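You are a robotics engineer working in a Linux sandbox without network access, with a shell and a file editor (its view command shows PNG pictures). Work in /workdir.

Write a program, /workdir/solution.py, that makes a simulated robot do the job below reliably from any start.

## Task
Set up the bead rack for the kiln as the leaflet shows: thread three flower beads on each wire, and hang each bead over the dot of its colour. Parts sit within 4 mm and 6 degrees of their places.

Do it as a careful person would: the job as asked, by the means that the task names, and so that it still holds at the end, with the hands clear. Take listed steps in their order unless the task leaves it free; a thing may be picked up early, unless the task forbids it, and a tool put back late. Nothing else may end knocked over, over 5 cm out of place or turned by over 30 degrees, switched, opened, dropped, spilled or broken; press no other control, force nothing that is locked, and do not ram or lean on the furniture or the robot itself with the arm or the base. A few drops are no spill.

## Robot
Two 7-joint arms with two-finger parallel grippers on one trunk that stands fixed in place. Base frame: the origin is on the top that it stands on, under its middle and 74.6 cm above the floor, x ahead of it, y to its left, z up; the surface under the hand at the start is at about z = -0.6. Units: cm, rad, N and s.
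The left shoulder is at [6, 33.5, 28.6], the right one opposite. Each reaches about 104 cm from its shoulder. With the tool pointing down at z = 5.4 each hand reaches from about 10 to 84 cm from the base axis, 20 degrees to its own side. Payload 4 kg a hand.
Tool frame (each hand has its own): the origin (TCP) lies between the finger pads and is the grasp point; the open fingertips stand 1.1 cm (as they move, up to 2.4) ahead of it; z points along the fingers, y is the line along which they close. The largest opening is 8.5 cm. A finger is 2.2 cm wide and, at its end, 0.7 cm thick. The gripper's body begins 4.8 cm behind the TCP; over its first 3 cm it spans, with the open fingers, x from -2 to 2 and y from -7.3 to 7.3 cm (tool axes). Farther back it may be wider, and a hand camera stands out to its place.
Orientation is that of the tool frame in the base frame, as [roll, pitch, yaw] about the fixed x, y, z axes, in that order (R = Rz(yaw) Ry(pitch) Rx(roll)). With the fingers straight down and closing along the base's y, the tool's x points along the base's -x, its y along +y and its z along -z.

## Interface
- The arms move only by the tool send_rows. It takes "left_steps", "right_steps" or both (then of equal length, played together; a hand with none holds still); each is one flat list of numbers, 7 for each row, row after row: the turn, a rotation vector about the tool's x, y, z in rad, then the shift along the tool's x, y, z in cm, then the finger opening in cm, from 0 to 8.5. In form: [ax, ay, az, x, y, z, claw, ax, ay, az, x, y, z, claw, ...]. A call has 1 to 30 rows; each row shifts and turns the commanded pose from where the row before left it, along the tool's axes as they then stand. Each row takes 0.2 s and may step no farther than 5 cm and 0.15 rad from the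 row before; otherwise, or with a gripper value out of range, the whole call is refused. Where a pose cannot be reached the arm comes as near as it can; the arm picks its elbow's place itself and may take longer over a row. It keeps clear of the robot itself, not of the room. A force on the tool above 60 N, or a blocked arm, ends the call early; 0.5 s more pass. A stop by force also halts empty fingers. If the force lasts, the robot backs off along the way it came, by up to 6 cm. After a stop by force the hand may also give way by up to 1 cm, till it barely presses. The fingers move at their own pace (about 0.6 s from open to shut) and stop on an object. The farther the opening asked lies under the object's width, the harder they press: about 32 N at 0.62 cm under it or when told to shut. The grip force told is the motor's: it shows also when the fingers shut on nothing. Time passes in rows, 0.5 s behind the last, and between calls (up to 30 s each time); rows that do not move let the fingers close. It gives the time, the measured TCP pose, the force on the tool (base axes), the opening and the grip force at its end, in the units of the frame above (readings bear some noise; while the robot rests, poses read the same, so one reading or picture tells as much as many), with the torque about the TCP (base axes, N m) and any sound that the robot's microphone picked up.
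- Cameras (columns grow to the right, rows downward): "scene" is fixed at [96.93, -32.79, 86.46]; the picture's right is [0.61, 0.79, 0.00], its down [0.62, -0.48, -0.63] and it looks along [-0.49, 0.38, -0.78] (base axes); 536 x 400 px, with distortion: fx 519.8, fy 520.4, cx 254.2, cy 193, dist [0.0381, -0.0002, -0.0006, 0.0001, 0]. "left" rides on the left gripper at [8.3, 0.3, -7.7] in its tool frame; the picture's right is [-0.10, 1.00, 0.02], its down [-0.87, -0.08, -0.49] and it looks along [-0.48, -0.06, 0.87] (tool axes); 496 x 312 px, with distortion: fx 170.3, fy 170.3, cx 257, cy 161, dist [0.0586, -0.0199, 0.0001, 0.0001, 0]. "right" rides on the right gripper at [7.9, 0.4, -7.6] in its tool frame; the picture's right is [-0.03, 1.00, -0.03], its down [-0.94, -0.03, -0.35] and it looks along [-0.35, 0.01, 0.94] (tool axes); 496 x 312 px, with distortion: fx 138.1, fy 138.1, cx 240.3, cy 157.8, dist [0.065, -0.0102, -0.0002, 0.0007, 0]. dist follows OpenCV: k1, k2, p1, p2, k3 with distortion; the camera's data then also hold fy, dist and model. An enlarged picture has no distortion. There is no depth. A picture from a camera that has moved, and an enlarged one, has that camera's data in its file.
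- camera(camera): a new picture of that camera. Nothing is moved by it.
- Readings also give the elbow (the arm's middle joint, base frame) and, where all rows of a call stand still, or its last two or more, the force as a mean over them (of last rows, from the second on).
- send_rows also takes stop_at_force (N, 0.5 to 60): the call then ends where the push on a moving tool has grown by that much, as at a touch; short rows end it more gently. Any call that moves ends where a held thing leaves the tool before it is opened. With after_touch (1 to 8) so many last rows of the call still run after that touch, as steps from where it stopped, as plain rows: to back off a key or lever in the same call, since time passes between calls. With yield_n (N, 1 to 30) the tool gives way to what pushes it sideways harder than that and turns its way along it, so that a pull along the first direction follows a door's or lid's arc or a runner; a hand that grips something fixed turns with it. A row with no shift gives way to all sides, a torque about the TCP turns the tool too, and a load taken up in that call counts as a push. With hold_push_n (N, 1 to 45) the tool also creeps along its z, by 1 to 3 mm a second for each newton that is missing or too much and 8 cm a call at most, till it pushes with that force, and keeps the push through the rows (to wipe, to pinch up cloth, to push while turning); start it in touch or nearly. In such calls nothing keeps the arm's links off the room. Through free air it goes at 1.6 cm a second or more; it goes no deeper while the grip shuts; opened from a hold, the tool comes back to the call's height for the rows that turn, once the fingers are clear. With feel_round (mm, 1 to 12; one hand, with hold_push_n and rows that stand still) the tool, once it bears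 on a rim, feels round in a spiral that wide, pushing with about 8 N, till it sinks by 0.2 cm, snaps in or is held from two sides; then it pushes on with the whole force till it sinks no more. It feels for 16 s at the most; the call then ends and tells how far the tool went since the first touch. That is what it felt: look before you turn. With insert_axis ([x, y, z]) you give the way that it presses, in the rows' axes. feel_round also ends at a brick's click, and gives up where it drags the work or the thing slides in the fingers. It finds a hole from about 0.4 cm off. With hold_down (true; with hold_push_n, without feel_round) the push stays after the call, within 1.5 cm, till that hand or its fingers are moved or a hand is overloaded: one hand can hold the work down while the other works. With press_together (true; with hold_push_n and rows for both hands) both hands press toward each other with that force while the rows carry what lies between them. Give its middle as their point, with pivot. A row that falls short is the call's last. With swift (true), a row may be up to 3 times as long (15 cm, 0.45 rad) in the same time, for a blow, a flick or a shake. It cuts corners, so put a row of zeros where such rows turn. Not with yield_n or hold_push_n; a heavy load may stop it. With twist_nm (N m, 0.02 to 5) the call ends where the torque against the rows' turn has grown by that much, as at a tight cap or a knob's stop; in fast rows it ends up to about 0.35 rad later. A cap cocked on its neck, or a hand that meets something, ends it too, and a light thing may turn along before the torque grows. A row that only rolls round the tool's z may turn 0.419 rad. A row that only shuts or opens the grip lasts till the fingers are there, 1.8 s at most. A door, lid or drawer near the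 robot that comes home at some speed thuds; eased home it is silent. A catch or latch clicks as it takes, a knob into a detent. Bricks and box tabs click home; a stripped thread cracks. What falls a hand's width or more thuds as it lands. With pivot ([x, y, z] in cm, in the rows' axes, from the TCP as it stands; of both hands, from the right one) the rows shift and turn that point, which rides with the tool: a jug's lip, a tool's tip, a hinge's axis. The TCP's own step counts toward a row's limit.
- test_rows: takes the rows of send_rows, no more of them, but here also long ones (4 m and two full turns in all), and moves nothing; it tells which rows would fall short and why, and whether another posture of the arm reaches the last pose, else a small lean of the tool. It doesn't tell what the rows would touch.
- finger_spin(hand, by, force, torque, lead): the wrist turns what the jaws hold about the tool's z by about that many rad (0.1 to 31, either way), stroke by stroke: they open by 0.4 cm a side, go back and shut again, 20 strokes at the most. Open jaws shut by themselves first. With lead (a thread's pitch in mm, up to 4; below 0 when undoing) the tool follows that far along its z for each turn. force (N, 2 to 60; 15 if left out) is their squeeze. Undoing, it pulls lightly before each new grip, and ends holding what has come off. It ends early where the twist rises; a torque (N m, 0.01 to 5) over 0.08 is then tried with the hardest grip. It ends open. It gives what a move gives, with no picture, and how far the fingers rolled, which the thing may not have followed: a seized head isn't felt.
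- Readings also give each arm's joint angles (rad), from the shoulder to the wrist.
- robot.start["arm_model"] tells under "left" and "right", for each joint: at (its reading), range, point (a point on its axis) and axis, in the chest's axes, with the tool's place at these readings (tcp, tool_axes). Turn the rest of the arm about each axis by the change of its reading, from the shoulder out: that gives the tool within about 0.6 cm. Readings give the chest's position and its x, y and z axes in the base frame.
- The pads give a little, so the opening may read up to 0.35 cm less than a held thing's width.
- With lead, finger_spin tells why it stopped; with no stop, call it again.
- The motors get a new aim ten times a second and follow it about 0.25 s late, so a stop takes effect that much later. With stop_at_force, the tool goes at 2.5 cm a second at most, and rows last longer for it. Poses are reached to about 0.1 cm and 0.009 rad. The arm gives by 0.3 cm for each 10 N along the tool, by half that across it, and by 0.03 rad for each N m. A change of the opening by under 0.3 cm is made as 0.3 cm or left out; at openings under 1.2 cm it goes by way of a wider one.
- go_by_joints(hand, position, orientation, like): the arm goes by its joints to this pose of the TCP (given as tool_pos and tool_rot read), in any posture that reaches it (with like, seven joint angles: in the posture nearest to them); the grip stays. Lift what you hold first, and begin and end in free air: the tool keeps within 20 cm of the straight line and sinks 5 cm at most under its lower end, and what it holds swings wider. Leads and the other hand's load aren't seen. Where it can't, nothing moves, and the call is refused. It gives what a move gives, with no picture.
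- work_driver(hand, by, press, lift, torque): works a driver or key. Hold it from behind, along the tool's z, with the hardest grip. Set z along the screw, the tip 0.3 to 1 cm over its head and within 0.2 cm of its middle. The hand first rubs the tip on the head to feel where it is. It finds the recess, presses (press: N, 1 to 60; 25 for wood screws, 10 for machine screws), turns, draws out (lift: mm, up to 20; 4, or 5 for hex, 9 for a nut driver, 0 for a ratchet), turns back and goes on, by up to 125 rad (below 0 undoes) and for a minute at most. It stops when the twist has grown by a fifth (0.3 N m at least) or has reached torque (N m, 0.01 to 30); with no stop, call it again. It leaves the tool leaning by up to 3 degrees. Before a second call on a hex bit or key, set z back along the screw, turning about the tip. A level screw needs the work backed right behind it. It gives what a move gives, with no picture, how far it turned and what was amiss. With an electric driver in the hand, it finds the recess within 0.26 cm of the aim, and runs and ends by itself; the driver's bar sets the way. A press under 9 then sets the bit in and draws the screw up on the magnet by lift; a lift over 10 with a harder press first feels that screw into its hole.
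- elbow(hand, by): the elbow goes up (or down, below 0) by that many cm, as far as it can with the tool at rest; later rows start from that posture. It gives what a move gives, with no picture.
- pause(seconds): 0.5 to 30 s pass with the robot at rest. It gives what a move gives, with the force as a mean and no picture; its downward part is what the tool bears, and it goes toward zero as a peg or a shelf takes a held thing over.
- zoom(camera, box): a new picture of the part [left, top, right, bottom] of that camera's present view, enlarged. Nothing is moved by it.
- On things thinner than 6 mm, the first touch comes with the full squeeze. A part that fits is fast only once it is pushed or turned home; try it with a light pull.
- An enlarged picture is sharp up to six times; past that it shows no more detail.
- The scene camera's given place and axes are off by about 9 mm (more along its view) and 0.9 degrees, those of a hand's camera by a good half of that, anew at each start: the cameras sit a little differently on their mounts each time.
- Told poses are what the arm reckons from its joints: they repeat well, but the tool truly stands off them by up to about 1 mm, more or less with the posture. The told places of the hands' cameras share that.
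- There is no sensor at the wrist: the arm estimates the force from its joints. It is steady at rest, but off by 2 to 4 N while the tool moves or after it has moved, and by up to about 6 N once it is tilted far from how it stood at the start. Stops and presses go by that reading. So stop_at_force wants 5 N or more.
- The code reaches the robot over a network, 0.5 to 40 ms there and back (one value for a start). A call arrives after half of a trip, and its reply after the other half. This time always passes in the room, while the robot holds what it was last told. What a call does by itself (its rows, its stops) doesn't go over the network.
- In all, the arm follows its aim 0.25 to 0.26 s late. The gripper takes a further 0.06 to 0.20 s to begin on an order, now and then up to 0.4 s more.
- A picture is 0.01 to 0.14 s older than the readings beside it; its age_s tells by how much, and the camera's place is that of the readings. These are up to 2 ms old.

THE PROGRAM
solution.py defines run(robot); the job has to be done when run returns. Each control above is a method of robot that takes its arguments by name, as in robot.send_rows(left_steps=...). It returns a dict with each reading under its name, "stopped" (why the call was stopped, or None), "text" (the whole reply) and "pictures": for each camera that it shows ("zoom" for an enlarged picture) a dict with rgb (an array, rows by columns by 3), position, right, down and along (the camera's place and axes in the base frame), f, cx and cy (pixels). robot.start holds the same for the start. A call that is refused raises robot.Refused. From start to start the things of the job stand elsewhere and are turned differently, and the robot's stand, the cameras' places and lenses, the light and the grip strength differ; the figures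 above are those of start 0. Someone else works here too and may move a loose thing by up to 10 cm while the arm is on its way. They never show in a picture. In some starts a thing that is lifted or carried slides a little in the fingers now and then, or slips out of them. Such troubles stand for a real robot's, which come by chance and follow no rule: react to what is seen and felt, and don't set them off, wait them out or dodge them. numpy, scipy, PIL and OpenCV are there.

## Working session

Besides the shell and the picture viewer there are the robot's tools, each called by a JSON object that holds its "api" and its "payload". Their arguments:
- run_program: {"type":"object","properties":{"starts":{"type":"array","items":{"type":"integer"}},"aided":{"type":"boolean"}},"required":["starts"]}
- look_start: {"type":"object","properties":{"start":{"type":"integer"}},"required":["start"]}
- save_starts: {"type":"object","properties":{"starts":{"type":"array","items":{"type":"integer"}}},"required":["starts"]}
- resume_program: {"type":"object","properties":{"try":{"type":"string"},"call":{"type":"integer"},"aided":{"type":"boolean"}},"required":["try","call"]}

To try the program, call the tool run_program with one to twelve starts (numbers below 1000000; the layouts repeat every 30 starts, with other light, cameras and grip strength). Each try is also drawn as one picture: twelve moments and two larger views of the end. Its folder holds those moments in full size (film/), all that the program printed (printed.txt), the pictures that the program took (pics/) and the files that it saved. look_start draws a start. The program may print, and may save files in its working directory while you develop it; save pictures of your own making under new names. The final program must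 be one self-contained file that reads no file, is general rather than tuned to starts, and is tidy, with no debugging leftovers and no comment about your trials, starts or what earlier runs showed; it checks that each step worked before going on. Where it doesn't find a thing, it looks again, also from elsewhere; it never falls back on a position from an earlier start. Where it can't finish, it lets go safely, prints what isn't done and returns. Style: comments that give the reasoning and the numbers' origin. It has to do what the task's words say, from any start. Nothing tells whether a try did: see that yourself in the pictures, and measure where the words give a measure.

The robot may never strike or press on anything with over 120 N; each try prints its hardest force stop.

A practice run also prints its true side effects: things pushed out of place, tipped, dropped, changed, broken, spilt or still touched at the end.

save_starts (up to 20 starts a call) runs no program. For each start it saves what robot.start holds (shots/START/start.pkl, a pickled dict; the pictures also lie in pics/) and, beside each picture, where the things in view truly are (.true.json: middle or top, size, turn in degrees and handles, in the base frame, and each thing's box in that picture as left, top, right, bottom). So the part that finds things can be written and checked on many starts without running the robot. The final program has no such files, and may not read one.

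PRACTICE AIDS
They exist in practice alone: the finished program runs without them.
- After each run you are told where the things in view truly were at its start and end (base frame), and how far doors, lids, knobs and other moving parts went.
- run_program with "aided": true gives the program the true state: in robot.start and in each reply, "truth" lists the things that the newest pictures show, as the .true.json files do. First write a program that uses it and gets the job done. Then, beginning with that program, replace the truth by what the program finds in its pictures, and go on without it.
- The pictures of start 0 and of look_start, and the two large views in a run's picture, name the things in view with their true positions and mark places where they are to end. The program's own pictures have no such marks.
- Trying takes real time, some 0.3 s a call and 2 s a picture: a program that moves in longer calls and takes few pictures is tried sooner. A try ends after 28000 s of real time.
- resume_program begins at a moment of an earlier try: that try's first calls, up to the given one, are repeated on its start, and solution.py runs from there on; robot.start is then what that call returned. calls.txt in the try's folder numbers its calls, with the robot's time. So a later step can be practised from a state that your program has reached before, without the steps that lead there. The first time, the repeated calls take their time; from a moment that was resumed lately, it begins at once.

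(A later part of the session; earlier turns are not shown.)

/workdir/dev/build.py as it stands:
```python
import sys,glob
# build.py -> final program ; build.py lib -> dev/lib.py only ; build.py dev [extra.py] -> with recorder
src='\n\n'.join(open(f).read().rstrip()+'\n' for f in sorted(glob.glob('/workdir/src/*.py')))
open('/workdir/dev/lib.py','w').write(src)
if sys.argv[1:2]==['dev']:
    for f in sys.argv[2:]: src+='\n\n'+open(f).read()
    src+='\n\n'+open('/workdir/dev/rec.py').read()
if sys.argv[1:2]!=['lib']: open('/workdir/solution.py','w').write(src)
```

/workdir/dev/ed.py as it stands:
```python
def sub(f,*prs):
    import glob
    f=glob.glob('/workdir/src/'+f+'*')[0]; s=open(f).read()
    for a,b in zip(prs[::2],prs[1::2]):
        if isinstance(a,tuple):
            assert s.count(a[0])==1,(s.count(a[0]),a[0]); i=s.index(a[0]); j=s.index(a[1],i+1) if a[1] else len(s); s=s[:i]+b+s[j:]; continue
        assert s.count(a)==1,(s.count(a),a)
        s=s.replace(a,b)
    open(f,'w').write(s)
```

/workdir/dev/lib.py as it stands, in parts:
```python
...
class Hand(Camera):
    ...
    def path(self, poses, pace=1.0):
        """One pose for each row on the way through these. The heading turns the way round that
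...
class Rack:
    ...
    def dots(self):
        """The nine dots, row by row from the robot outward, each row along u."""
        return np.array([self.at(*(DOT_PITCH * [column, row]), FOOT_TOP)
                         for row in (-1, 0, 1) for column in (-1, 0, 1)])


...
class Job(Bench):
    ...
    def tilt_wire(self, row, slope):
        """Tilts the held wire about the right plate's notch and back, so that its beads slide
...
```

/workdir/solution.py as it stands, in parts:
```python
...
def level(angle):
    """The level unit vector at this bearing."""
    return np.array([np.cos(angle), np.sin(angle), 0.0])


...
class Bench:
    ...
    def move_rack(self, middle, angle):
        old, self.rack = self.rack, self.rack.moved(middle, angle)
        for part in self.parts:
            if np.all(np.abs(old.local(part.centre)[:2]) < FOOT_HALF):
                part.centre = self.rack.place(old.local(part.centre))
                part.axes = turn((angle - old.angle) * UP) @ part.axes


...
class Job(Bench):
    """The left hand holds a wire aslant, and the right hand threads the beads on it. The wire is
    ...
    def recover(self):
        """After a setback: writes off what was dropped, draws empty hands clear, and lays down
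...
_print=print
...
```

```bash
cd /workdir && sed -n 1,93p src/50_job.py && sed -n 440,726p src/50_job.py
```

```text
HOVER = 3.5             # above a grip, the fingertips clear the part and the camera sees it
WIRE_GRIP = 3.3         # from the wire's middle: three beads beside the fingers then balance it
WIRE_SLOPE = np.pi / 3  # beads slide down this surely, and the other hand still comes from above
WIRE_SPARE = 1.15       # of opening, which should not be under the 1.2 cm that the jaws set well
WIRE_DEPTHS = 0.6, 0.35, 0.08   # of the fingertips past its middle; the last is for a bare top
BEAD_WIDE = 2.83        # 2.9 over the petals' tips, 2.76 over their flanks
BEAD_SPARE = 0.9        # of opening: four times what a bead's measured place errs by on each side
IN_PLACE = 0.17         # leaves over half of the 4 mm allowed to the error of measuring


class Job(Bench):
    """The left hand holds a wire aslant, and the right hand threads the beads on it. The wire is
    then laid in its notches, where the beads are slid over their dots."""

    def __init__(self, robot):
        super().__init__(robot)
        self.mishaps = (Setback, robot.Refused)
        self.trouble = None     # where a part was last missed
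        self.suspects = []      # parts that may have stayed where they were, but need measuring

    # --- Taking and letting go

    def take(self, hand, part, options, width, spare):
        """Grips a part by the best of these poses, after a last look at it from close by.
        The fingers come with this much to spare or, where there is no room for that, with less."""
        def approach(opening):
            hand.asked = opening
            return self.go(hand, options, HOVER, hand_boxes(opening, width), [part])

        landmark = part.at(part.landmark)
        eyes = [pos + HOVER * UP + axes @ hand.mount[0] for _, pos, axes in options]
        blocked = hidden(landmark, np.reshape(eyes, (-1, 3)), self.obstacles([part]))
        options = [(cost + 3 * blind, *pose) for (cost, *pose), blind in zip(options, blocked)]
        try:
            pos, axes = approach(width + spare)
        except NoWay:
            pos, axes = approach(width + 0.6)
        picture = hand.look(landmark, min(part.reach, 7) + 1.2)
        seen, riders = part.fitted([picture], self.palette, *part.play()), self.riders(part)
        # If it was just missed here and then found here again, it is only hidden from this side.
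        confirmed = np.linalg.norm(self.trouble - part.centre) < 0.4
        self.trouble, self.suspects = part.centre, [part] * (part in self.parts)
        self.forget(part, *riders)
        if seen.match < part.sure_close:
            if not confirmed:
                raise Setback(f"a {part.name} is not where it was")
            seen = part
        spin = seen.axes @ part.axes.T
        pos, axes = seen.centre + spin @ (pos - part.centre), spin @ axes
        hand.settle(pos + (HOVER - 1) * overhead(axes), axes)
        # A bare wire is so low that the fingertips have to feel for the board.
        extra = 0.4 * (pos[2] - fingertip(width) < self.floor(pos) + 0.15 and axes[2, 2] < -0.999)
        if hand.feel(pos - hand.pos - extra * UP, 0.5) > 0.3 + extra:
            raise Setback(f"the fingers met something beside a {part.name}")
        if abs(hand.grip(0) - width) > 0.15 + 0.1 * width:      # pads give, and sizes vary
            raise Setback(f"the fingers did not close on a {part.name}")
        hand.hold([seen, *sorted(riders, key=lambda bead: bead.centre @ axes[:, 0])])
        hand.load_width, self.suspects = hand.opening, []
        # The jaws have centred it and turned it square to them. Its axis is taken to point to
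        # the camera's side, or for a bead upward.
        own = hand.load[0]
        axis = unit(own.axis * [1, 0, 1]) * np.sign(own.axis @ [1, 0, -1])
        hand.load[0] = own.posed(own.centre * [1, 0, 1], frame(axis, np.cross([0, 1, 0], axis)))

    def remeasure(self, hand, pictures, slide, pivot):
        """Finds the held part anew: between the pads it can slide two ways and pivot. Pictures
        tell those apart poorly, so the simplest account that fits about as well is taken."""
        part, *riders = hand.held()
        shifts = hand.axes.T[::2]
        fits = [part.fitted(pictures, self.palette, *freedom) for freedom in (
            [0.1 * shifts], [slide * shifts], [slide * shifts, pivot * hand.axes[:, 1]])]
        part = next(fit for fit in fits if fit.match > max(each.match for each in fits) - 0.07)
        if part.match > part.sure_close:
            hand.hold([part, *riders])
        return part.match > part.sure_close

    def release(self, hand, opening):
        """Opens the fingers and draws them clear. Gives the part as it was let go."""
        parts, hand.load = hand.held(), []
        self.parts += parts
        self.trouble = hand.pos
        hand.grip(opening)
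        hand.move_by(HOVER * UP)
        return parts[0]

    def strain(self, hand, pos, axes):
        """What a pose costs: turning the wrist, and putting the camera out over the board's
        edge, where jars stand about."""
        _, heading, outward = hand.posture(pos, axes)
        camera = self.board.local(pos + axes @ hand.mount[0])[:2]
        overhang = max(0, *(np.abs(camera - BOARD_MIDDLE) - BOARD_HALF))
        return 0.4 * abs(heading - outward) + 0.2 * overhang

        left.follow([dipped(pos, axes, slope) for slope in np.linspace(0.2, 0.8, 13)], 0.3)
        self.trouble = left.held()[0].at([end * wire.reach, 0, 0])
        left.load = [wire, *staying]
        left.move_by(3 * UP - 8 * end * axes @ wire.axis, 0.1)

    def offer_wire(self):
        """Holds the wire up for threading, unless it already is."""
        wire = self.left.held()[0]
        if wire.axis[2] < np.sin(WIRE_SLOPE - 0.2):
            options = []
            for heading in np.arange(-2.0, -0.7, 0.15):
                axis = np.cos(WIRE_SLOPE) * level(heading) + np.sin(WIRE_SLOPE) * UP
                middle = self.station() - axis * wire.reach * wire.scale
                askew = abs(heading - bearing(-self.board.u))
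                options.append((askew, *self.left.pose_for(middle, frame(axis))))
            self.go(self.left, options, pace=0.6)

    def thread(self):
        """Puts the right hand's bead over the tip of the offered wire and lets it slide down."""
        left, right = self.left, self.right
        wire, *riders = left.held()
        tip, gripped = Tip(wire.stuff, wire.scale, wire.centre, wire.axes), right.load[0]

        def before_tip(gap):
            middle = tip.at([tip.reach + BEAD_THICK / 2 + gap, 0, 0])
            return right.pose_for(middle, frame(tip.axis, np.cross(tip.axis, UP)))

        # The camera cannot tell a bead that slid sideways in the fingers from one that slid
        # forward, which is harmless. So half of what it sees is believed, then all, then none.
        for trust in (0.5, 1, 0):
            self.go(right, [(0, *before_tip(3.2))])
            picture = right.look(tip.at([tip.reach + 1.5, 0, 0]), 5)
            tip = tip.fitted([picture], self.palette, tip.axes.T[::2] * [[3], [1]],
                             [0.2 * left.axes[:, 1]])
            bead = gripped.posed(right.pos + right.axes @ gripped.centre, right.axes @ gripped.axes)
            seen = bead.fitted([picture], self.palette, right.axes.T[:2] * [[1.2], [0.3]])
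            slid = (seen.centre - bead.centre) @ right.axes[:, 0]
            if not tip.found or seen.match < seen.sure_close or abs(slid) > 0.8:
                raise Setback("the bead or the wire has shifted in the fingers")
            right.load = [gripped.posed(gripped.centre + [trust * slid, 0, 0])]
            right.settle(*before_tip(0.9))
            # It goes 3.5 cm past the tip, which keeps the tip 2 cm short of the palm.
            if right.feel(-5.7 * tip.axis, 0.4) < 2.5 and not left.has_lost_load():
                break
            right.follow([before_tip(3.2)])
        else:
            raise Setback("the bead does not go over the wire's tip")
        if np.linalg.norm(tip.at([10, 0, 0]) - wire.at([10, 0, 0])) > 0.6:      # twice the error
            left.hold([wire.posed(tip.centre, tip.axes), *riders])
        right.load = []
        right.grip(right.opening + 1.2)
        right.move_by(8 * tip.axis)

    def has_arrived(self, colour):
        """Whether a new bead has come down the offered wire. It should rest on the fingers,
        1.1 cm from the grip, or on the bead before it."""
        left = self.left
        wire, *riders = left.held()
        first = (1.1 - left.load[0].centre[0] / left.load[0].axis[0]) / wire.scale + BEAD_THICK / 2
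        beads = [Bead(stuff, wire.scale, wire.at([first + index * BEAD_THICK, 0, 0]), wire.axes)
                 for index, stuff in enumerate([*(bead.stuff for bead in riders), colour])]
        seen = beads[-1].fitted([left.look(beads[-1].centre, 3.5)], self.palette,
                                wire.axes.T * [[1.5], [0.5], [0.5]], [0.3 * wire.axes[:, 1]])
        self.trouble = wire.at([wire.reach, 0, 0])
        if seen.match > seen.sure_close:
            left.hold([wire, *beads])
        return seen.match > seen.sure_close

    def hang_wire(self, row):
        """Lays the left hand's wire in a row's notches, and sees what it carries."""
        left, count = self.left, len(self.left.load) - 1

        def pose():
            goal = self.notches(row)
            return left.pose_for(goal.centre + 0.1 * UP, goal.axes)

        self.go(left, [(0, *pose())], HOVER, pace=0.6)
        self.check_foot(left)
        pos, axes = pose()
        left.settle(pos + (NOTCH_DEEP + 0.3) * UP, axes)
        left.feel(pos - left.pos)
        # The first bead can catch on the fingertips, and would then lift the wire out again. The
        # sign is an opening that has grown by more than its noise, or does not come as asked.
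        for slope in (0.5, 0.7):
            if left.opening < left.load_width + 0.05 and left.grip(1.4) > 1.3:
                break
            self.tilt_wire(row, slope)
        self.release(left, 1.4)
        self.measure_row(row, count)

    def tilt_wire(self, row, slope):
        """Tilts the held wire about the right plate's notch and back, so that its beads slide
        away from the fingers until that plate stops them."""
        left, goal = self.left, self.notches(row)
        left.grip(0)
        edge = goal.at([SLOT_U + PLATE_THICK / 2, 0, 0])
        tilts = [turn(angle * goal.axes[:, 1]) for angle in np.linspace(0, slope, 11)]
        poses = [(edge + tilt @ (left.pos - edge), tilt @ left.axes) for tilt in tilts]
        left.follow(poses + 5 * poses[-1:] + poses[::-1])       # five rows give them a second

    def string_row(self, row):
        """Threads a wire and hangs it. Each round does what is next as things then stand."""
        left = self.left
        for _ in range(24):
            if self.strung(row):
                return
            if left.load and not self.threadable(left.load, row):
                self.hang_wire(row)     # on the rack it can be gripped properly
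            wire = None if left.load else self.next_wire(row)
            done = [bead.stuff for bead in self.riders(wire) + left.load[1:]]
            wanted = [colour for colour in self.order(row) if colour not in done]
            if not all(map(self.loose, wanted)):
                if left.load:
                    self.hang_wire(row)     # to search with both hands
                raise Setback("a bead is missing")
            choice = [min(((self.effort(bead), np.linalg.norm(bead.centre - self.rack.origin), bead)
                           for bead in self.loose(colour)), key=lambda rated: rated[:2])
                      for colour in wanted]
            awkward = [bead for effort, _, bead in choice if effort]
            if awkward:
                self.make_handy(awkward[0], row)
            elif wire:
                self.take_wire(wire, row)
            elif wanted:
                self.offer_wire()
                self.take_bead(self.right, choice[0][2])
                self.thread()
                if not self.has_arrived(wanted[0]):
                    self.hang_wire(row)
                    raise Setback("a bead did not come down the wire")
            else:
                self.hang_wire(row)
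        raise Setback("the beads keep getting out of hand")

    # --- Spacing the beads on the rack

    def measure_row(self, row, count=3):
        """Notes the hung wire and its beads as a new picture shows them. If that lacks any of
        them, it looks again from other sides."""
        goal, pictures = self.notches(row), []
        for _ in range(3):
            pictures.append(self.look(self.left, goal.outline(), 11.5, pictures, self.parts))
            wire = goal.fitted(pictures[-1:], self.palette, *goal.play_in_notches())
            beads = wire.beads_on(pictures[-1:], self.palette, count)
            self.forget(self.wire_in(row), *self.riders(self.wire_in(row)))
            if wire.found:
                self.note(wire, *beads)
                if len(beads) >= count:
                    return
        self.trouble = goal.centre
        raise Setback("a wire does not hang with its beads")

    def slide(self, place, way, width, lift):
        """Grips what is at a place on the rack, and moves it along its wire. Lifted just clear
        of what it rests on, it drags nothing along."""
        hand = self.left
        hand.asked = width + 0.65       # any wider, and a finger would brush the next row's beads
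        grips = self.lengthwise_grips(hand, self.notches(0).posed(place), [0], [0.55])
        pos, axes = self.go(hand, grips, 2.5, ignoring=self.parts)
        hand.settle(pos + 2.5 * UP, axes)
        if hand.feel(pos - hand.pos, 0.5) < 0.3 and abs(hand.grip(width - 0.6) - width) < 0.3:
            hand.move_by(lift * UP)
            hand.feel(way, 0.5)
            hand.move_by(-lift * UP / 2)
        hand.grip(width + 0.65)
        hand.move_by(HOVER * UP)

    def space_row(self, row):
        """Slides beads, and the wire if it has shifted, until a picture shows all in place."""
        scale, u = self.rack.scale, self.rack.u
        thick, wall = BEAD_THICK * scale, (SLOT_U - PLATE_THICK / 2) * scale
        for _ in range(16):
            if not self.strung(row):
                raise Setback("the beads hang in the wrong order")
            wire = self.wire_in(row)
            beads = sorted(self.riders(wire), key=lambda bead: bead.centre @ u)
            drift, *places = [(part.centre - self.rack.origin) @ u for part in (wire, *beads)]
            drift *= abs(drift) > IN_PLACE
            # Beads go by the wire's middle, as they will ride along when the wire is put right.
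            errors = drift + DOT_PITCH[0] * scale * np.array([-1, 0, 1]) - places
            faces = np.r_[-wall - thick / 2, places, wall + thick / 2]
            gaps = np.diff(faces) - thick
            # No step is so long that it could drag the wire's end (2 cm beyond) off a plate.
            steps = np.clip(errors, np.maximum(-2 - drift, -gaps[:3]),
                            np.minimum(2 - drift, gaps[1:]))
            index = np.abs(steps).argmax()
            if abs(drift) > 0.9 or drift and abs(steps[index]) <= IN_PLACE:
                widest = faces[gaps.argmax():][:2].mean()
                self.slide(wire.centre + (widest - drift) * u, -drift * u, 2 * WIRE_RADIUS, 0.2)
            elif abs(steps[index]) > IN_PLACE:
                # The fingers are wider than a bead, so they stand off from a close neighbour.
                aside = 0.85 * (int(gaps[index] < 1) - int(gaps[index + 1] < 1))
                place = beads[index].centre + aside * u
                place += (wire.centre - place) @ self.rack.v / 2 * self.rack.v
                self.slide(place, steps[index] * u, BEAD_WIDE * scale, BEAD_SAG)
            elif np.abs(errors).max() <= IN_PLACE:
                return
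            self.measure_row(row)
        raise Setback("the beads do not come to rest over their dots")

    # --- The whole job

    def survey(self):
        self.calibrate()
        self.trouble = self.board.at(-20, -4)       # the plates are set out right of the foot

    def find_wires(self):
        """Measures the wires in the three grooves of their rest, from the same two pictures."""
        guesses = [Wire("steel", self.board.scale,
                        self.board.at(*REST_MIDDLE + [0, groove * REST_PITCH], WIRE_RESTING),
                        frame(-self.board.u)) for groove in (-1, 0, 1)]
        pictures = []
        for _ in range(2):
            outline = np.vstack([wire.outline() for wire in guesses])
            pictures.append(self.look(self.left, outline, 11.5, pictures))
        for guess in guesses:
            wire = guess.fitted(pictures, self.palette, *guess.play_in_notches())
            if wire.found:
                self.note(wire)

    def make_row(self, row):
        """Does whatever a row still lacks. For a finished row that is just a check."""
        if not self.all(Wire) and not self.left.load:
            self.find_wires()
        if not self.strung(row):
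            self.search(spot_wires, {"steel": 3}, self.trouble)
            self.search(spot_beads, dict.fromkeys(COLOURS, 3), self.trouble)
            self.string_row(row)
        else:
            self.measure_row(row)
        self.space_row(row)

    def recover(self):
        """After a setback: writes off what was dropped, draws empty hands clear, and lays down
        a bead. A plate, or the left hand's wire, is kept, and its step goes on from there."""
        lost = []
        for hand in (self.right, self.left):
            if hand.has_lost_load():
                self.trouble, lost, hand.load = hand.pos, hand.load, []
        for hand, unwanted in ((self.right, (Bead, Wire)), (self.left, Bead)):
            if not hand.load and hand.pos[2] < hand.shoulder[2]:    # higher up it is clear already
                if hand.asked < hand.opening - 0.2:
                    hand.grip(hand.opening + 1)
                hand.move_by(-5.5 * hand.axes[:, 2])    # also off the tip of a wire
            elif hand.load and isinstance(hand.load[0], unwanted):
                self.set_down(hand)
        if lost and isinstance(lost[0], Bead) and self.left.load:
            self.has_arrived(lost[0].stuff)     # it may have been over the tip already
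        if self.palette and not self.left.load and not self.right.load:
            self.confirm_foot()     # with a load, that is done as it is brought to the rack
        if lost and isinstance(lost[0], Wire):      # it may have dropped into the notches
            self.suspects = [self.notches(row) for row in range(3) if not self.wire_in(row)
                             and np.linalg.norm(self.notches(row).centre - self.trouble) < 12]
        while self.suspects:
            self.inspect(self.suspects.pop())

    def persist(self, step, *arguments):
        """Does a step, taking it up again after setbacks. Tells whether it got done."""
        for _ in range(10):
            try:
                step(*arguments)
                return True
            except self.mishaps as setback:
                print(f"Setback: {setback}.")
                with suppress(*self.mishaps):
                    self.recover()
        return False

    def withdraw(self):
        for hand in (self.right, self.left):
            if hand.load:
                self.set_down(hand)
            self.park(hand)


def run(robot):
    job = Job(robot)
    rows = list(enumerate(("near", "middle", "far")))
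    steps = [("finding the rack", job.survey),
             ("the left plate", job.seat_plate, 1), ("the right plate", job.seat_plate, -1),
             *((f"the {name} wire", job.make_row, row) for row, name in rows),
             *((f"the last check of the {name} wire", job.make_row, row) for row, name in rows[:2])]
    while steps and job.persist(*steps[0][1:]):
        steps.pop(0)
    if job.rack and not job.persist(job.withdraw):
        steps.append(("clearing the hands",))
    print("Not done: " + ", ".join(step[0] for step in steps) if steps else "The rack is set up.")
```

```bash
cd /workdir && cat src/15_hand.py && sed -n 1,190p src/40_bench.py
```

```text
def hand_boxes(opening, closing):
    """The hand as boxes in tool axes (low and high corner), with what the fingers sweep as they
    shut from one opening to the other. Sizes are from the data sheet and from side views."""
    tip, inner, outer = fingertip(closing), closing / 2, opening / 2
    finger = np.array([[[-1.1, inner, tip - 0.6], [1.1, outer + 0.7, tip]],
                       [[-1.1, inner, tip - 4.0], [1.1, outer + 1.45, tip - 0.6]],
                       [[-1.6, 0, -4.8], [1.6, outer + 3.4, tip - 4.0]]])       # knuckle
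    mirrored = np.sort(finger * [1, -1, 1], axis=1)
    body = [[[-2, -7.3, -8.1], [2, 7.3, -4.8]],         # linkage
            [[-5.6, -4.8, -30], [9.9, 4.8, -8.0]]]      # wrist with the cameras
    return np.vstack([finger, mirrored, body])


class Hand(Camera):
    """One arm with its gripper and camera. Both hands share the dict of newest readings."""

    def __init__(self, robot, name, readings):
        super().__init__(robot, name)
        self.readings = readings
        self.asked = min(self.opening, 8.5)
        self.load, self.load_width = [], 0.0    # the held part and those on it, in tool axes
        eye, axes = told_pose(self.lens)
        self.mount = (eye - self.pos) @ self.axes, self.axes.T @ axes
        self.model = {key: np.array(value) for key, value in robot.start["arm_model"][name].items()}
        tcp, _, points, joint_axes = self.links(self.joints)
        self.shoulder = np.r_[points[0, :2], points[1, 2]]
        self.length = np.linalg.norm(tcp - points[5])
        self.roll_sense = -np.sign(joint_axes[6] @ self.axes[:, 2])
        self.side = np.sign(self.shoulder[1])

    @property
    def pos(self):
        return np.array(self.readings[self.name + "_tool_pos"], float)

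    @property
    def axes(self):
        return Rotation.from_euler("xyz", self.readings[self.name + "_tool_rot"]).as_matrix()

    @property
    def opening(self):
        return self.readings[self.name + "_opening"]

    @property
    def joints(self):
        return np.array(self.readings[self.name + "_joint angles"], float)

    def told(self):
        return self.pos + self.axes @ self.mount[0], self.axes @ self.mount[1]

    def body(self):
        """Points that fill the hand, and 1.5 cm more round its wrist."""
        boxes = hand_boxes(self.opening, self.opening)
        boxes[-1] += [[-1.5], [1.5]]
        return self.pos + np.vstack([block(*box.T, step=1.5) for box in boxes]) @ self.axes.T

    # --- What is held

    def hold(self, parts):
        """Notes that these parts, as they now stand, ride with the hand."""
        self.load = [part.seen_from(self.pos, self.axes) for part in parts]

    def held(self):
        pos, axes = self.pos, self.axes
        return [part.posed(pos + axes @ part.centre, axes @ part.axes) for part in self.load]

    def has_lost_load(self):
        return bool(self.load) and self.opening < 0.4 * self.load_width

    def pose_for(self, centre, axes):
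        """The hand's pose that gives the held part this one."""
        own = axes @ self.load[0].axes.T
        return centre - own @ self.load[0].centre, own

    # --- Planning

    def links(self, joints):
        """The tool's pose, and a point on each joint's axis and that axis, at these angles."""
        model = self.model
        origin = np.array(self.readings["chest position"], float)
        axes = np.array(self.readings["chest axes"], float).T
        points, joint_axes = [], []
        for point, axis, change in zip(model["point"], model["axis"], joints - model["at"]):
            points.append(origin + axes @ point)
            joint_axes.append(axes @ axis)
            axes = axes @ turn(axis * change)
            origin = points[-1] - axes @ point
        return (origin + axes @ model["tcp"], axes @ model["tool_axes"].T,
                np.array(points), np.array(joint_axes))

    def span(self, pos, axes):
        """The line from shoulder to wrist, which can be 24.3 to 73.5 cm long."""
        return pos - self.length * axes[:, 2] - self.shoulder

    def posture(self, pos, axes):
        """The tool's lean (a rotation vector) and heading, and the bearing of the wrist from the
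        shoulder. The last joint stands at about heading less bearing, and ends at 3.05 rad."""
        lean, outward = swing(-UP, axes[:, 2]), bearing(self.span(pos, axes))
        return lean, outward + wrap(bearing(turn(-lean) @ axes[:, 0]) - outward), outward

    def reaches(self, pos, axes):
        """A quick first test, with a margin."""
        _, heading, outward = self.posture(pos, axes)
        return 26 < np.linalg.norm(self.span(pos, axes)) < 72 and abs(heading - outward) < 2.7

    def path(self, poses, pace=1.0):
        """One pose for each row on the way through these. The heading turns the way round that
        the last joint allows."""
        pos = self.pos
        lean, heading, outward = self.posture(pos, self.axes)
        wound = outward + self.roll_sense * self.joints[6]
        heading = wound + wrap(heading - wound)
        path = []
        for goal, goal_axes in poses:
            goal_lean, goal_heading, _ = self.posture(goal, goal_axes)
            angle = np.linalg.norm(goal_lean - lean) + abs(goal_heading - heading)
            count = int(max(np.linalg.norm(goal - pos) / ROW_SHIFT / pace, angle / ROW_TURN)) + 1
            for share in np.arange(1, count + 1) / count:
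                path.append((pos + share * (goal - pos),
                             turn(lean + share * (goal_lean - lean))
                             @ downward(heading + share * (goal_heading - heading))))
            pos, lean, heading = goal, goal_lean, goal_heading
        return path

    def rows(self, path):
        before = [(self.pos, self.axes), *path]
        return [[*rotation(axes.T @ goal_axes), *((goal - pos) @ axes), self.asked]
                for (pos, axes), (goal, goal_axes) in zip(before, path)]

    def steps(self, rows):
        return {self.name + "_steps": [float(number) for row in rows for number in row]}

    def nearer(self, joints, pos, axes, lift=False):
        """One step of the joints towards a pose, by the arm's own rule: it changes them as little
        as it can. Also gives the joints' places, and how far the elbow stands out of the upright
        plane through shoulder and wrist. Lifting the elbow brings that down to 4 cm."""
        tcp, tool_axes, points, joint_axes = self.links(joints)
        lever = np.hstack([np.cross(joint_axes, tcp - points) / 100, joint_axes]).T
        miss = np.r_[(pos - tcp) / 100, rotation(axes @ tool_axes.T)]
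        normal = unit(np.cross(UP, points[5] - self.shoulder))
        swivel = (points[3] - self.shoulder) @ normal
        if lift:
            sway = np.cross(joint_axes, points[3] - points) @ normal * (np.arange(7) < 3)
            lever = np.vstack([lever, sway / 100])
            miss = np.r_[miss, (np.clip(swivel, -4, 4) - swivel) / 100]
        change = lever.T @ np.linalg.solve(lever @ lever.T + 1e-5 * np.eye(len(miss)), miss)
        return joints + change / max(1, np.abs(change).max() / 0.3), points, abs(swivel)

    def rehearse(self, path):
        """Cuts a path into legs between which the elbow has to be lifted, for nothing else keeps
        it off the walls. Also tells whether the arm has room and its joints have range."""
        joints, legs, fits = self.joints, [[]], True
        low, high = self.model["range"].T.copy()
        low[1] = -0.15      # below that the elbow swings out behind, where a wall may be too
        low[4], high[4] = -2.2, 2.2     # beyond that the wrist has flipped over, and stays so
        low, high = np.minimum(low + 0.03, joints - 0.01), np.maximum(high - 0.03, joints + 0.01)
        _, points, swivel = self.nearer(joints, self.pos, self.axes)
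        room = np.maximum(self.side * points[:, 1] + 1, np.repeat([ELBOW_ROOM, WRIST_ROOM], [4, 3]))
        for pose in path:
            if swivel > 12 or swivel > 6 and self.side * points[3, 1] > ELBOW_ROOM - 6:
                legs.append([])
                resting = self.links(joints)[:2]
                for _ in range(10):
                    joints = self.nearer(joints, *resting, lift=True)[0]
            for _ in range(2):
                joints, points, swivel = self.nearer(joints, *pose)
            legs[-1].append(pose)
            fits &= np.all((low < joints) & (joints < high) & (self.side * points[:, 1] < room))
        return legs, fits

    def can_follow(self, path):
        if not self.rehearse(path)[1]:
            return False
        # The robot knows best where it would meet itself; it takes longer rows for that.
        stride = len(path) // ROWS_A_CALL + 1
        reply = self.robot.test_rows(**self.steps(self.rows(path[::-stride][::-1])))
        return "fall short" not in reply["text"]

    # --- Moving

    def send(self, rows, **options):
        """Plays rows, and tells why they were stopped, if they were."""
        for first in range(0, len(rows), ROWS_A_CALL):
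            reply = self.robot.send_rows(**self.steps(rows[first:first + ROWS_A_CALL]), **options)
            self.readings.update(reply)
            if self.has_lost_load():
                raise Setback(f"a part slipped out of the {self.name} hand")
            if "out of reach" in reply["text"]:
                raise Setback(f"the {self.name} hand could not reach")
            if reply["stopped"]:
                return reply["stopped"]
        return None

    def follow(self, poses, pace=1.0):
        for index, leg in enumerate(self.rehearse(self.path(poses, pace))[0]):
            if index:
                with suppress(self.robot.Refused):
                    self.readings.update(self.robot.elbow(hand=self.name, by=20))
            stopped = self.send(self.rows(leg))
            if stopped or leg and np.linalg.norm(self.pos - leg[-1][0]) > 1.0:
                raise Setback(f"the {self.name} hand did not get there ({stopped or 'fell short'})")

    def settle(self, pos, axes):
        """Moves end 1 mm off, at times 2 mm; this makes the worse ones good."""
        for _ in range(3):
            askew = np.linalg.norm(rotation(self.axes.T @ axes))
            if np.linalg.norm(self.pos - pos) > 0.13 or askew > 0.012:
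                self.follow([(pos, axes)])

    def feel(self, way, step=0.3):
        """Creeps this far, and tells how much of it was left undone by a touch."""
        goal = self.pos + way
        path = self.path([(goal, self.axes)], step / ROW_SHIFT)
        touched = self.send(self.rows(path), stop_at_force=TOUCH_N)
        return (goal - self.pos) @ unit(way) if touched else 0.0

    def move_by(self, way, pace=1.0):
        self.follow([(self.pos + way, self.axes)], pace)

    def grip(self, opening):
        """Sets the fingers, and gives the opening that they came to."""
        self.asked = float(np.clip(opening, 0, 8.5))
        self.send([[0, 0, 0, 0, 0, 0, self.asked]])
        return self.opening

    def straighten(self, pos, axes):
        """Goes by the joints to a pose with the camera outward, and the elbow over the line from
        shoulder to wrist. From there every joint has room either way."""
        facing = self.model["axis"][0, 2] * bearing(pos - self.shoulder)
        with suppress(self.robot.Refused):      # then the rehearsals work round the posture
            self.readings.update(self.robot.go_by_joints(
                hand=self.name, position=pos.tolist(),
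                orientation=Rotation.from_matrix(axes).as_euler("xyz").tolist(),
                like=[float(facing), 0.3, 0, 1.5, 0, 1.3, 0]))
class Bench:
    """What is known to stand where, and the means to move and look about among it."""

    def __init__(self, robot):
        readings = dict(robot.start)
        self.left, self.right = Hand(robot, "left", readings), Hand(robot, "right", readings)
        self.scene = Camera(robot, "scene")
        self.board = self.rack = self.palette = None    # the board stays; the foot might be moved
        self.first_sight = None     # the camera and picture that showed the foot first
        self.parts = []         # all that have been seen and are in no hand
        self.duds = []          # what looked like a part from afar, and was none

    def all(self, kind, stuff=None):
        return [part for part in self.parts
                if isinstance(part, kind) and stuff in (None, part.stuff)]

    def other(self, hand):
        return self.left if hand is self.right else self.right

    # --- Room for the hands

    def floor(self, points):
        """The height of the bench, board or foot under these points."""
        on_board = np.all(np.abs(self.board.local(points)[..., :2] - BOARD_MIDDLE) < BOARD_HALF, -1)
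        on_foot = np.all(np.abs(self.rack.local(points)[..., :2]) < FOOT_HALF, axis=-1)
        height = np.where(on_foot, FOOT_TOP, np.where(on_board, 0, -BOARD_THICK))
        return self.board.origin[2] + self.board.scale * height

    def obstacles(self, ignoring=()):
        """Points on the edges and tops of all that stands on the bench."""
        def outline(middle, half, height):
            points = block(*np.column_stack([-half, half]), height)
            return points[np.any(np.abs(points[:, :2]) > half - 0.1, axis=1)] + [*middle, 0]

        board = [outline(BOARD_MIDDLE, BOARD_HALF, 0)]
        foot = [outline([0, 0], FOOT_HALF, FOOT_TOP)]
        for side in (-1, 1):
            board.append(outline(REST_MIDDLE + [side * REST_BAR_U, 0], REST_BAR_HALF, REST_TOP))
            foot.append(outline([side * SLOT_U, 0], RIM_HALF, RIM_TOP))
        # The leaflet is taken to stand as near as it can: right behind the board, or behind the
        # part to be picked up. A roof from its top edge keeps the hands from going behind it.
        span = -LEAFLET_SPAN, LEAFLET_SPAN
        leaflet = np.vstack([block(span, 0, (0, LEAFLET_HIGH), step=1.5),
                             block(span, (-30, 0), LEAFLET_HIGH, step=4)])
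        front = min([LEAFLET_FRONT, *(self.board.local(part.centre)[1] - 2 for part in ignoring)])
        leaflet[:, 1] += front - LEAFLET_LEAN * (leaflet[:, 2] + BOARD_THICK)
        return np.vstack([self.board.place(np.vstack([*board, leaflet])),
                          self.rack.place(np.vstack(foot)),
                          *(part.body() for part in self.parts if part not in ignoring)])

    def surroundings(self, hand, ignoring=()):
        """All that this hand has to keep clear of now: also the other hand and its load."""
        other = self.other(hand)
        held = [part for part in other.held() if not any(map(part.coincides, ignoring))]
        return np.vstack([self.obstacles(ignoring), *(each.body() for each in (other, *held))])

    def clearance(self, boxes, pos, axes, points):
        """The gap between a hand and the points; below zero if it would meet floor or wall."""
        corners = np.where(block((0, 1), (0, 1), (0, 1), step=1), boxes[:, 1:], boxes[:, :1])
        corners = pos + corners @ axes.T
        if (np.any(corners[..., 2] < self.floor(corners) + 0.05)
                or np.any(np.abs(self.board.local(corners)[..., 0]) > BENCH_END)):
            return -1.0
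        local = (points - pos) @ axes
        local = local[np.all(np.abs(local - [2, 0, -14]) < [10, 10, 19], axis=1)][:, None]
        outside = np.maximum(np.maximum(boxes[:, 0] - local, local - boxes[:, 1]), 0)
        return np.linalg.norm(outside, axis=2).min(initial=2.0)

    def route(self, hand, pos, axes, points, then=()):
        """Poses that lead up, across and down to this one (and allow those that come then),
        or None. It tries the direct way, a higher one, and two that turn over the board."""
        boxes = hand_boxes(hand.asked, hand.asked)
        start, start_axes = hand.pos, hand.axes
        lowest = np.vstack([[0, 0, fingertip(0)], *(part.body() for part in hand.load)])

        def above(place, turned, least=0.0):
            """At travelling height, and drawn in a little where the arm is at full stretch."""
            height = self.board.origin[2] + CLEAR_HEIGHT - (lowest @ turned[2]).min()
            place = np.r_[place[:2], max(place[2], height, least)]
            span = hand.span(place, turned)
            return place - unit(span * [1, 1, 0]) * max(np.linalg.norm(span) - 71.5, 0)

        rise, fall = above(start, start_axes), above(pos, axes)
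        high = max(rise[2], fall[2]) + 3
        ways = [[(rise, start_axes), (fall, axes)],
                [(above(start, start_axes, high), start_axes), (above(pos, axes, high), axes)]]
        for v in (6, -3):
            via = self.board.at(np.clip(self.board.local((start + pos) / 2)[0], -15, 15), v, 22)
            ways.append([(rise, start_axes), (via, start_axes), (via, axes), (fall, axes)])
        for across in ways:
            poses = [*across, (pos, axes)]
            needed = 0.5 * min(self.clearance(boxes, *pose, points) for pose in across)
            crossing = hand.path(across)[len(hand.path(across[:1])):]
            if (all(self.clearance(boxes, *pose, points) >= needed for pose in crossing)
                    and all(self.clearance(boxes, *pose, points) > 0 for pose in across[1:])
                    and hand.can_follow(hand.path([*poses, *then]))):
                return poses
        return None

    def ranked(self, hand, options, boxes, points, roomy):
        """Of (cost, place, axes), those that the hand reaches and has room for, cheapest first.
        Each centimetre of room that is lacking costs 10."""
        queue = [(cost, False, index) for index, (cost, _, _) in enumerate(options)]
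        heapify(queue)
        while queue:
            cost, checked, index = heappop(queue)
            _, pos, axes = options[index]
            if checked:
                yield pos, axes
            elif hand.reaches(pos, axes):
                gap = self.clearance(boxes, pos, axes, points)
                if gap > roomy / 6:
                    heappush(queue, (cost + 10 * max(roomy - gap, 0), True, index))

    def go(self, hand, options, hover=0.0, boxes=None, ignoring=(), pace=1.0):
        """Goes to the best of the poses that can be had, or to hover above it; gives that pose."""
        if not self.other(hand).load:
            self.park(self.other(hand))
        points = self.surroundings(hand, ignoring)
        boxes = hand_boxes(hand.asked, hand.asked) if boxes is None else boxes
        roomy = GRIP_ROOM if hover else 2.0
        for pos, axes in islice(self.ranked(hand, options, boxes, points, roomy), 60):
            poses = self.route(hand, pos + hover * overhead(axes), axes, points, [(pos, axes)])
            if poses:
                hand.follow(poses, pace)
                return pos, axes
        raise NoWay(f"the {hand.name} hand finds no way to where it is needed")

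    def park(self, hand):
        """Ahead of its shoulder and higher than the leaflet, a hand is out of the other's way."""
        height = self.board.origin[2] + LEAFLET_HIGH + 4
        pos, axes = np.r_[hand.shoulder[:2] + [38, 7 * hand.side], height], downward(0)
        if np.linalg.norm(hand.pos - pos) > 2:
            poses = self.route(hand, pos, axes, self.surroundings(hand))
            if poses:
                hand.follow(poses)
            else:
                with suppress(Setback):     # as high as it gets, for the joints' way sags
                    hand.move_by((pos - hand.pos) * UP)
            if not poses or hand.joints[1] < 0 or abs(hand.joints[2]) > 0.6:
                hand.straighten(pos, axes)
            if np.linalg.norm(hand.pos - pos) > 2:
                hand.follow([(pos, axes)])

    # --- Looking

    def look(self, hand, outline, radius, earlier=(), ignoring=()):
        """A picture of these points, from as nearly above as is handy, with nothing in the way,
        and from another side than the earlier pictures."""
        target = outline.mean(0)
        eye, camera_axes = corrected(*hand.mount, hand.correction)
        half_view = 0.9 * np.array(hand.lens["rgb"].shape[1::-1]) / 2 / hand.lens["f"]
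        points = self.obstacles(ignoring)
        here, wound = hand.pos, hand.posture(hand.pos, hand.axes)[1]
        lowest = max(self.board.origin[2] + CLEAR_HEIGHT + 2.5, target[2] + 6)
        # A second view that is shifted along a long thing tells nothing of its height.
        spread = np.cov(outline.T)
        telling = np.eye(3) - spread / (np.trace(spread) + 25)
        options = []
        for heading, lean in product(self.rack.angle + np.arange(12) * np.pi / 6, (0, 0.4, -0.4)):
            axes = downward(heading, lean)
            slants = block((-0.1, 0.5), (-0.8, 0.8), step=0.2) - [np.tan(lean), 0]
            sights = UP + slants @ [level(heading), level(heading + np.pi / 2)]
            blocked = hidden(target, target + sights, points)
            alike = [np.linalg.norm((unit(sights) - unit(old.eye - target)) @ telling, axis=1)
                     for old in earlier]
            turning = abs(hand.posture(target + 15 * UP, axes)[1] - wound) / 0.7
            for height in lowest + np.array([0, 6, 13]):
                eyes = target + sights * (height + axes[2] @ eye - target[2])
                rays = (outline - eyes[:, None]) @ axes
                local = rays @ camera_axes
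                # The fingers hide what lies more than 33 degrees to their side.
                shown = (np.all(np.abs(local[..., :2]) < half_view * local[..., 2:], axis=2)
                         & (rays[..., 0] > -0.65 * rays[..., 2])).mean(1)
                places = eyes - axes @ eye
                seconds = np.maximum(np.linalg.norm(places - here, axis=1) / 22, turning)
                costs = (seconds + 30 * (1 - shown) + 6 * np.sum(slants ** 2, axis=1) + 4 * blocked
                         + 3 * abs(lean) + 0.1 * (height - lowest)
                         + sum(30 * np.maximum(0.32 - gap, 0) for gap in alike))
                options += [(cost, pos, axes) for cost, pos in zip(costs, places) if cost < 25]
        self.go(hand, options)
        return hand.look(target, radius)

    def hands_for(self, place):
        """The empty hands, first that which is better placed: 45 cm from the shoulder is best."""
        return sorted((hand for hand in (self.left, self.right) if not hand.load),
                      key=lambda hand: abs(np.linalg.norm((place - hand.shoulder)[:2]) - 45))

    def free_hand(self, place):
        if self.left.load and self.right.load:
```

```bash
cd /workdir && cat > /tmp/e.py <<'EOF'
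import sys; sys.path.insert(0,'/workdir/dev')
from ed import sub
sub('50',
'''        for slope in (0.5, 0.7):
''','''        for _ in range(2):
''',
'''            self.tilt_wire(row, slope)
''','''            self.tilt_wire(row)
''',
'''    def tilt_wire(self, row, slope):
        """Tilts the held wire about the right plate's notch and back, so that its beads slide
        away from the fingers until that plate stops them."""
''','''    def tilt_wire(self, row):
        """Tilts the held wire about the right plate's notch and back, so that its beads slide
        away from the fingers until that plate stops them. The wrist has room for half a radian."""
''',
'np.linspace(0, slope, 11)','np.linspace(0, 0.5, 11)')
sub('40','''np.abs(dots[:, None] - seen) < 1.5)
''','''np.abs(dots[:, None] - seen) < 2.1)      # under half their pitch
''')
EOF
python3 /tmp/e.py && awk 'length>100{print FILENAME": "FNR}' src/*.py
python3 dev/build.py lib && (time python3 dev/fake.py $(seq 0 29)) 2>&1 | tail -45
```

```text
0 t=529 cpu=15 near=4.5 OK 
1 t=522 cpu=11 near=3.0 OK 
2 t=606 cpu=13 near=2.8 OK 
3 t=536 cpu=13 near=3.0 OK 
4 t=529 cpu=10 near=3.2 OK 
5 t=574 cpu=10 near=2.7 OK 
6 t=573 cpu=10 near=2.8 OK 
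7 t=687 cpu=15 near=2.6 OK 
8 t=526 cpu=9 near=2.1 OK 
9 t=492 cpu=9 near=4.5 OK 
10 t=589 cpu=12 near=4.4 OK 
11 t=529 cpu=11 near=1.4 OK 
12 t=592 cpu=15 near=0.4 OK 
13 t=523 cpu=16 near=3.7 OK 
14 t=571 cpu=14 near=3.3 OK 
15 t=605 cpu=15 near=4.3 OK 
16 t=592 cpu=14 near=1.9 OK 
17 t=551 cpu=11 near=4.3 OK 
18 t=563 cpu=17 near=4.4 OK 
19 t=564 cpu=14 near=2.4 OK 
20 t=497 cpu=12 near=4.3 OK 
21 t=502 cpu=11 near=3.9 OK 
22 t=503 cpu=11 near=0.3 OK 
23 t=522 cpu=13 near=3.5 OK 
24 t=519 cpu=12 near=2.4 OK 
25 t=528 cpu=12 near=3.0 OK 
26 t=513 cpu=11 near=3.5 OK 
27 t=520 cpu=12 near=4.4 OK 
28 t=542 cpu=19 near=4.0 OK 
29 t=511 cpu=13 near=2.6 OK 

real	3m14.960s
user	6m23.040s
sys	0m0.693s
```

```bash
cd /workdir && grep -n "tilt_wire\|< 2.1" src/*.py && cat > dev/inj2.py <<'EOF'
MAXNOTES=14
_hw=Job.hang_wire; _n=[0]
def _hang(s,row):
    _n[0]+=1
    if _n[0] in(2,3):
        s.left.load_width-=0.07; _t=s.tilt_wire; k=[0]
        def t(r):
            _t(r); _print('tilted'); k[0]+=1
            if _n[0]==2 or k[0]>1: s.left.load_width+=0.07; del s.tilt_wire
        s.tilt_wire=t
    _hw(s,row)
Job.hang_wire=_hang
_sr=Job.space_row; _done=set()
def _space(s,row):
    _sr(s,row)
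    if row not in _done:
        _done.add(row); r=np.random.default_rng(); o=s.rack
        s.move_rack(o.origin+r.uniform(0.6,4)*level(r.uniform(0,7)),o.angle+r.uniform(-.2,.2))
        _print('off',(s.rack.origin-o.origin).round(2),round(s.rack.angle-o.angle,3),end=' ')
        t=REC.t; s.recover()
        _print('->',(s.rack.origin-o.origin).round(2),round(s.rack.angle-o.angle,3),'%.0fs'%(REC.t-t))
        s.move_rack(o.origin,o.angle)
Job.space_row=_space
EOF
python3 dev/build.py dev dev/inj2.py && wc -l solution.py
```

```text
src/40_bench.py:333:        dot, spot = np.nonzero(np.abs(dots[:, None] - seen) < 2.1)      # under half their pitch
src/50_job.py:526:            self.tilt_wire(row)
src/50_job.py:530:    def tilt_wire(self, row):
2224 solution.py
```

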